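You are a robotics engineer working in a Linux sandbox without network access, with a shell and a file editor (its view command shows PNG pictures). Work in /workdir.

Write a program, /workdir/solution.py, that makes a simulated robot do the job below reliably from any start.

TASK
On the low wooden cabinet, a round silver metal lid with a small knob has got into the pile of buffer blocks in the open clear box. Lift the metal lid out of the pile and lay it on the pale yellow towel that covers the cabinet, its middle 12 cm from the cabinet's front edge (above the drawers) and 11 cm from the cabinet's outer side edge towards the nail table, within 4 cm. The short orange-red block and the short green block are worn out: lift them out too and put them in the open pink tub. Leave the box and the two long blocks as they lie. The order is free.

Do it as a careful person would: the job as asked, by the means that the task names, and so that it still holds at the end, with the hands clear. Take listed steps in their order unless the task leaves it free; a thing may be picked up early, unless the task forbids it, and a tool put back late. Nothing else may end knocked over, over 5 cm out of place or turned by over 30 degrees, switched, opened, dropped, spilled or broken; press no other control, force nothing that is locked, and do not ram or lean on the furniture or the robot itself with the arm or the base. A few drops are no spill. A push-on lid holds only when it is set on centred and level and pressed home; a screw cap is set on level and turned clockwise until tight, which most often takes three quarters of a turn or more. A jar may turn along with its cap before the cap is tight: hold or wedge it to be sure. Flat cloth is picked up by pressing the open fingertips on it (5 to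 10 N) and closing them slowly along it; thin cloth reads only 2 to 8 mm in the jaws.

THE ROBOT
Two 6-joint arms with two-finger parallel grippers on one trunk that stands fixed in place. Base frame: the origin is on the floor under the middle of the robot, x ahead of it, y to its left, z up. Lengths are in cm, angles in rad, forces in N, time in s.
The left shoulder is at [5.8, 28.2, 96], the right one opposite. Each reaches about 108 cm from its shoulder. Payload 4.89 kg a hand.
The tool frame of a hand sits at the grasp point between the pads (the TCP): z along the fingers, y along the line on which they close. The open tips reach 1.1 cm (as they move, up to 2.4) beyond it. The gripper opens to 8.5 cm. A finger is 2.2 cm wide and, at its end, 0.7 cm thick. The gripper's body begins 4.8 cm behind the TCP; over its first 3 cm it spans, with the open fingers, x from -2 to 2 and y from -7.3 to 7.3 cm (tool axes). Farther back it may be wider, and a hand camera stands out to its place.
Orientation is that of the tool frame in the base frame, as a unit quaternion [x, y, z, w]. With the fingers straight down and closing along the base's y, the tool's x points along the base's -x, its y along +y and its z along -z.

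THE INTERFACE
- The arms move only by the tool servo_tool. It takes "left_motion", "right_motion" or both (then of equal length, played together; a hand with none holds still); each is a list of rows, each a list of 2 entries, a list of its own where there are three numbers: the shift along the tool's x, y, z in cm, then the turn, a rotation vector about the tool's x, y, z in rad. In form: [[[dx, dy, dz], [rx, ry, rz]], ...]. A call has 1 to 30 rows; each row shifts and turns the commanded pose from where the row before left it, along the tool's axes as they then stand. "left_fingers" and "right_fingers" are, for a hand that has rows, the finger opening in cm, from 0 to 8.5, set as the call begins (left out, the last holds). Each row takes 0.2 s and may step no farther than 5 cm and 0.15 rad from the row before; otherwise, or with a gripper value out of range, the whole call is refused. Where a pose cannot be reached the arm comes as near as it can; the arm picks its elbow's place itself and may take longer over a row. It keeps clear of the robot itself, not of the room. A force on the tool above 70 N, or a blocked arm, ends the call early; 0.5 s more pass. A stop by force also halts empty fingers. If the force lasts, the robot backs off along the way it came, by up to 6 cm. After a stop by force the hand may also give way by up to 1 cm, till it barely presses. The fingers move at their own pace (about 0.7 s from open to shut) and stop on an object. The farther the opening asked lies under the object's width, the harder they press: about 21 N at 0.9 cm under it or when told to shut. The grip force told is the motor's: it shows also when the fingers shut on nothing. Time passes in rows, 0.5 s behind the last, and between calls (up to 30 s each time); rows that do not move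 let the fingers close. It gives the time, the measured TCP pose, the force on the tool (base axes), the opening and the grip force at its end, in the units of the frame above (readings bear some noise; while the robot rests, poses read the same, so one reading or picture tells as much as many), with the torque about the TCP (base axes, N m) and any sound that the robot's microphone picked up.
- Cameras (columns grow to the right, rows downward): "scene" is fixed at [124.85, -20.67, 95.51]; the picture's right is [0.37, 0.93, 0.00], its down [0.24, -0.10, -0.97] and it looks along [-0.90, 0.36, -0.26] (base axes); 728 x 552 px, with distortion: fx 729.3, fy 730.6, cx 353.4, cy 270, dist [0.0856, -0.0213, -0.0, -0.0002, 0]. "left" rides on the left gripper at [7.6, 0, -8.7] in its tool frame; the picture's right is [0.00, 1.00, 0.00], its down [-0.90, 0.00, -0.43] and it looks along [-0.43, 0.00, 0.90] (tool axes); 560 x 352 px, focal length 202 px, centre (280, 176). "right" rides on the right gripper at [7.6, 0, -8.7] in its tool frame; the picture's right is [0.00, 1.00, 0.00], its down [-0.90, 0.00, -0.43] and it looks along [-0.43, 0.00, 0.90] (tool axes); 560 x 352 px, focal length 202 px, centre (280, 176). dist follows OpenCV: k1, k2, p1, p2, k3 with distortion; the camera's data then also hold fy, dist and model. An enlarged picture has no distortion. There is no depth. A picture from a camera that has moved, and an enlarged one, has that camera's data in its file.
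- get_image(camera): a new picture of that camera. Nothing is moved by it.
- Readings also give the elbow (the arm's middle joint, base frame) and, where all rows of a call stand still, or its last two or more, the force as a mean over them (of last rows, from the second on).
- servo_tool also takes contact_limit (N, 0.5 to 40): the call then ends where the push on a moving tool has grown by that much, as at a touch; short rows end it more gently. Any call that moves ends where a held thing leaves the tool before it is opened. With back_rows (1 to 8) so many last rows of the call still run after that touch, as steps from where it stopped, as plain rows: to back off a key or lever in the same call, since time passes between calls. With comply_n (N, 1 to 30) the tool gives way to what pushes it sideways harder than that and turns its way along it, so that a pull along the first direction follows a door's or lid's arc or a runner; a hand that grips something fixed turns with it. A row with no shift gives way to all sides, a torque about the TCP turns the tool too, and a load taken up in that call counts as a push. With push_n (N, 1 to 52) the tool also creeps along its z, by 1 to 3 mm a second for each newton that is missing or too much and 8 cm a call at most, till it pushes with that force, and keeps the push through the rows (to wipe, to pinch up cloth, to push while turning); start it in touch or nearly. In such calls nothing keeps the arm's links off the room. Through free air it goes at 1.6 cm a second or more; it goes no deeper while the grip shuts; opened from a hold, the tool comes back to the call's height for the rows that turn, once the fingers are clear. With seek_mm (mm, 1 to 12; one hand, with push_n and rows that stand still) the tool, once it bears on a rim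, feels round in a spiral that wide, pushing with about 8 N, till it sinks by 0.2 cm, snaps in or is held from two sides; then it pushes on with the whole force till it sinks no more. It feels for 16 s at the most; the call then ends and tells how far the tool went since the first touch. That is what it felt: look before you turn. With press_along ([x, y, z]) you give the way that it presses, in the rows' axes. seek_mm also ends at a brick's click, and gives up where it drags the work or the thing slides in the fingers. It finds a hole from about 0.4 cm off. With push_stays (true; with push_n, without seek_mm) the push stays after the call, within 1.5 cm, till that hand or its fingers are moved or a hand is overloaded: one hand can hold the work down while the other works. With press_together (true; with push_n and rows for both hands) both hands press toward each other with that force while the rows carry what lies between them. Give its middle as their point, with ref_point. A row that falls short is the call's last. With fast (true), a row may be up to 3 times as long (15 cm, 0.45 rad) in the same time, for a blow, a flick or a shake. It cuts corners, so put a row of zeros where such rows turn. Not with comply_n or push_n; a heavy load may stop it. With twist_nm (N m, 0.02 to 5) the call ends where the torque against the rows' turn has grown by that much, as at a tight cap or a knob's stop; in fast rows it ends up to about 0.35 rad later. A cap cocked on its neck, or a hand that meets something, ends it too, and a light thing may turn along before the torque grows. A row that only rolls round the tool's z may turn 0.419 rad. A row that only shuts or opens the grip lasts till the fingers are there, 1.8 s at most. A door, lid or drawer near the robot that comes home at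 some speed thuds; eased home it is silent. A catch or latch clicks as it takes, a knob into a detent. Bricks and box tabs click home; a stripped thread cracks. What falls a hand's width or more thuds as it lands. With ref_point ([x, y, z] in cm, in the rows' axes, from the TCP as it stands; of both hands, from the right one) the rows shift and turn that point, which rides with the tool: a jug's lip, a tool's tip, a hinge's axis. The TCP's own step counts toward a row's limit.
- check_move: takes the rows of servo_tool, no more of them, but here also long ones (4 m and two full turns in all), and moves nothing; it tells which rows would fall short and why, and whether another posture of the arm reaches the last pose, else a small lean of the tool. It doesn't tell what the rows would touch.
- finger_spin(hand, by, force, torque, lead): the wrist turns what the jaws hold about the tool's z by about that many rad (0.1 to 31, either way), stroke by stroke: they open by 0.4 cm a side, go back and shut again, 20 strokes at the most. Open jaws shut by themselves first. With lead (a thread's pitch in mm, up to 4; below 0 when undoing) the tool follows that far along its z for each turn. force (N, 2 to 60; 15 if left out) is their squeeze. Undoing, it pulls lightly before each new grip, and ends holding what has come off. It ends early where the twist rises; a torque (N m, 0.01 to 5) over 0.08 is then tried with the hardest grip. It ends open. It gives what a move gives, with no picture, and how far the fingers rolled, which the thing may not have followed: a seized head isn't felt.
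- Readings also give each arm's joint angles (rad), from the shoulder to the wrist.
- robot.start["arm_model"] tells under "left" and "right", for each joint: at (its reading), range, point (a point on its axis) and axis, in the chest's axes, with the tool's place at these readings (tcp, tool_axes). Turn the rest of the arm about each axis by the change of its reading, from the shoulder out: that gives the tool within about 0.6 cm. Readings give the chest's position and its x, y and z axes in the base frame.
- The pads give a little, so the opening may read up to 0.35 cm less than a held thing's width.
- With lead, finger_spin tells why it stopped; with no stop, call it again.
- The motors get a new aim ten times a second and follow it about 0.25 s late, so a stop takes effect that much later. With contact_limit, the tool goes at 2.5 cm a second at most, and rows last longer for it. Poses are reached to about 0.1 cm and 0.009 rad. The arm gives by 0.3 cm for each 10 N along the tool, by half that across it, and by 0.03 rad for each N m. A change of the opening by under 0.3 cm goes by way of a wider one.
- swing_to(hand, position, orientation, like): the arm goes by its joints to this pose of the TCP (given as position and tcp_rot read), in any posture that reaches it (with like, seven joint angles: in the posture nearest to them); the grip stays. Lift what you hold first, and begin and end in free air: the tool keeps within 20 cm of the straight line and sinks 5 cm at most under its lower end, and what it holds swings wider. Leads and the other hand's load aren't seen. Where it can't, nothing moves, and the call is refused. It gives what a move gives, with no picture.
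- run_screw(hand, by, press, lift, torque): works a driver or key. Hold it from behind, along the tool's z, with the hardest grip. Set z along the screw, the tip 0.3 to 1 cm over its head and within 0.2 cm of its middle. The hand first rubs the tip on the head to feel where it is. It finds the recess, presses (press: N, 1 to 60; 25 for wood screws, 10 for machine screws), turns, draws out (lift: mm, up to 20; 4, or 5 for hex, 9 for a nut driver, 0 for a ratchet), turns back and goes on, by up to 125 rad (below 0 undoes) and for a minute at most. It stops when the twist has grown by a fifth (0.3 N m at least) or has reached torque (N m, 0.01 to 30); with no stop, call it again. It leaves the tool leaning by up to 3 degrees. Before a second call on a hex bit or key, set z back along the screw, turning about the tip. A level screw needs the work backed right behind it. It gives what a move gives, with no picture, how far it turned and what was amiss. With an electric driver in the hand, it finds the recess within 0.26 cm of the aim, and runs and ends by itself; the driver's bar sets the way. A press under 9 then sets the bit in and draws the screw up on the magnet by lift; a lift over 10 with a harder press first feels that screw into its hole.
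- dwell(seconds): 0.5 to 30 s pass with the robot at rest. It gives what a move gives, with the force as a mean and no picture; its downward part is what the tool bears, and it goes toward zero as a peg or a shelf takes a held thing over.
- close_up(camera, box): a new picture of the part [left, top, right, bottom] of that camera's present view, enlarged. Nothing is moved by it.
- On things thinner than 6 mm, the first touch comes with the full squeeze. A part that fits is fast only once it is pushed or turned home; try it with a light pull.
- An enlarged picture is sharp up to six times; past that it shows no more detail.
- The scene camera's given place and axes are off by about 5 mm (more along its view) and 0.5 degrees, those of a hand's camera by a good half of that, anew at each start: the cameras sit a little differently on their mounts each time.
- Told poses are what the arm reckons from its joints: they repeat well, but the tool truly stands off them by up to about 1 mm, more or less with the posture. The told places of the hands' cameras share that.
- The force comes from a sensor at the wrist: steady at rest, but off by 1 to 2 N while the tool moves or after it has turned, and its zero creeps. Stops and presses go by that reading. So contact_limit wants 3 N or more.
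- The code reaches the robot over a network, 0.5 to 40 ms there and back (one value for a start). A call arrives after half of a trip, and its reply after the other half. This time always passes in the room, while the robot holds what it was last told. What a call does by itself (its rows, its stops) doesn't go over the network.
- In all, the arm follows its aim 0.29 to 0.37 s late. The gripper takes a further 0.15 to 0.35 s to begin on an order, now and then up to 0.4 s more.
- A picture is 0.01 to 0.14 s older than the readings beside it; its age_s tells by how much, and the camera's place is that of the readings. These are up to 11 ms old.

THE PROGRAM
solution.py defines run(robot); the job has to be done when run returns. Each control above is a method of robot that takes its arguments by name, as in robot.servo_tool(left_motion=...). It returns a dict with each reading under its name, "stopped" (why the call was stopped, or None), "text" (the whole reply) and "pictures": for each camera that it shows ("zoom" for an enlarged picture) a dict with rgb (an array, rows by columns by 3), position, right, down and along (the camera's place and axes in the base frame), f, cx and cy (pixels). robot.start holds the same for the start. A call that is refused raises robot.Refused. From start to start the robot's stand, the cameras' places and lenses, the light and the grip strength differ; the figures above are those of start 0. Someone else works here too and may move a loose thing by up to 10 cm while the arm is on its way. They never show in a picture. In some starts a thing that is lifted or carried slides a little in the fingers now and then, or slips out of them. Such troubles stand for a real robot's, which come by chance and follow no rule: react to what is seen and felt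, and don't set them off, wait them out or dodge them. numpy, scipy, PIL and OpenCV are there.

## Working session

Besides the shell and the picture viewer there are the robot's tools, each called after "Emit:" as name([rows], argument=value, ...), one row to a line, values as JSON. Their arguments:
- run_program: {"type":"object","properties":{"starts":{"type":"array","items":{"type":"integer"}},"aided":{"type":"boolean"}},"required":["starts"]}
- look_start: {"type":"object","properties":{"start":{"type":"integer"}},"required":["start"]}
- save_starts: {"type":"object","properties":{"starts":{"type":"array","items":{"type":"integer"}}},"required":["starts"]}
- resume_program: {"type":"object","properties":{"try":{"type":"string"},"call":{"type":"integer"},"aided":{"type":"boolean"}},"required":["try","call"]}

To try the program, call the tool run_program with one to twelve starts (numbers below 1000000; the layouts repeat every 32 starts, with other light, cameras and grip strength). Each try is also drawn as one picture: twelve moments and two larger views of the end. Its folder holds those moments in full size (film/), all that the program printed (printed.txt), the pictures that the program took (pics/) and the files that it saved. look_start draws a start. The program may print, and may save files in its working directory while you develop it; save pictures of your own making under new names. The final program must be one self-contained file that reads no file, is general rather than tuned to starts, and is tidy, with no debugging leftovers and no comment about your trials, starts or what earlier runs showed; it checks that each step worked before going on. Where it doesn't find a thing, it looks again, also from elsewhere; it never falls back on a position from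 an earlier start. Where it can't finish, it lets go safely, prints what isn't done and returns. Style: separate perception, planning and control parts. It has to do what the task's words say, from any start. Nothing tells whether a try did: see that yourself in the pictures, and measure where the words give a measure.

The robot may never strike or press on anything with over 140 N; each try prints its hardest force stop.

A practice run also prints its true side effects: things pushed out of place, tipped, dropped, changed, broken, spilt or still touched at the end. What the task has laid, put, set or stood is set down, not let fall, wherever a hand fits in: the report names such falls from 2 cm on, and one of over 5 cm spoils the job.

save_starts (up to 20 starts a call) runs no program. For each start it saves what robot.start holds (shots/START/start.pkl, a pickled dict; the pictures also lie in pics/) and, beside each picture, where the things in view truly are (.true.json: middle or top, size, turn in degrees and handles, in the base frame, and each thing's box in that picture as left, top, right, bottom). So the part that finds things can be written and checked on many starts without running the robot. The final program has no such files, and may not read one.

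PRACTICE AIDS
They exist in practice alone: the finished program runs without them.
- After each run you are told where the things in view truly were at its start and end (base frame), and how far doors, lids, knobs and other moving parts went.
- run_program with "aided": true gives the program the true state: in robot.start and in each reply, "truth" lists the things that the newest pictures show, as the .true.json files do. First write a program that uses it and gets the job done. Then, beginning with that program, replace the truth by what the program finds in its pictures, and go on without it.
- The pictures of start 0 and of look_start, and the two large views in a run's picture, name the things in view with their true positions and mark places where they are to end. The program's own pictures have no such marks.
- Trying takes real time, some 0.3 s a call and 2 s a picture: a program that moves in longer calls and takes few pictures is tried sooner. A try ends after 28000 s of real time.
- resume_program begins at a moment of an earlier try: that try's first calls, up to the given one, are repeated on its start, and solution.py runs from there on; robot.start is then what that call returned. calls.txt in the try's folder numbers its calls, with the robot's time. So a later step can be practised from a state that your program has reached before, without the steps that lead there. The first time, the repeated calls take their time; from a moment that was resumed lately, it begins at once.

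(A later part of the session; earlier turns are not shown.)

View /workdir/m_ends.png

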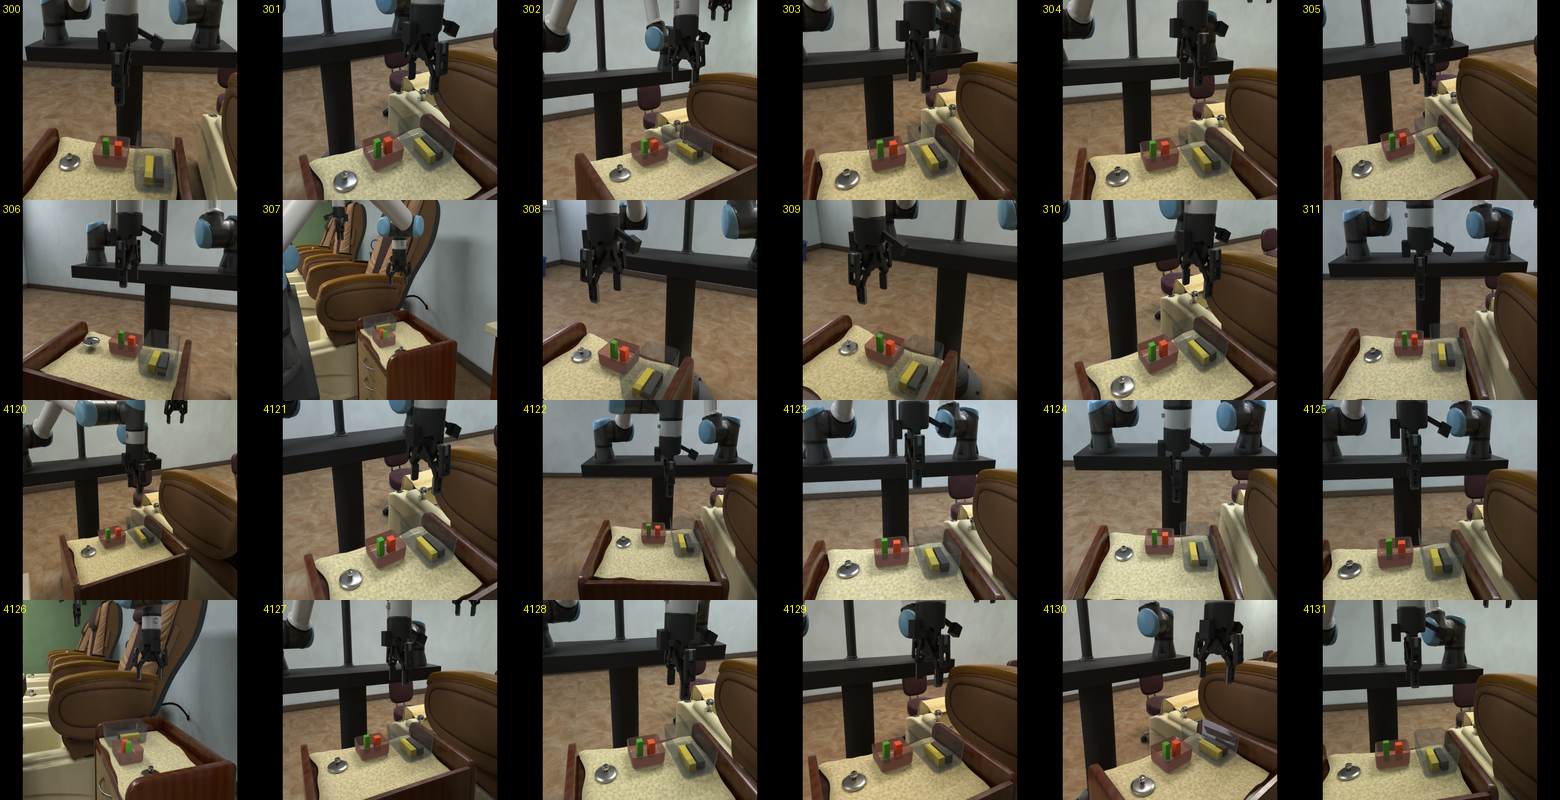

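View /workdir/runs/021_start4120/film.png

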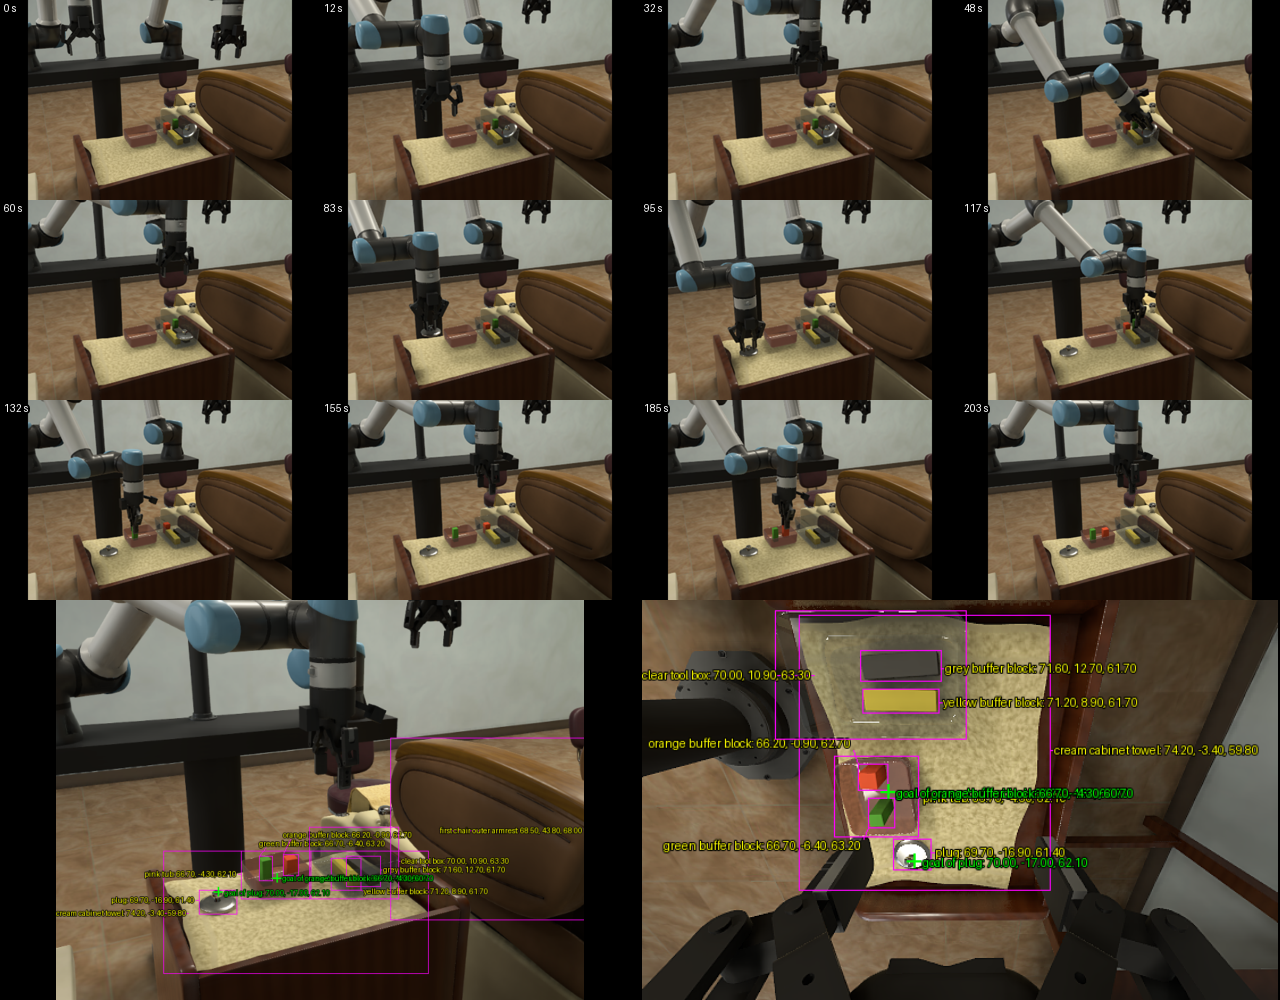

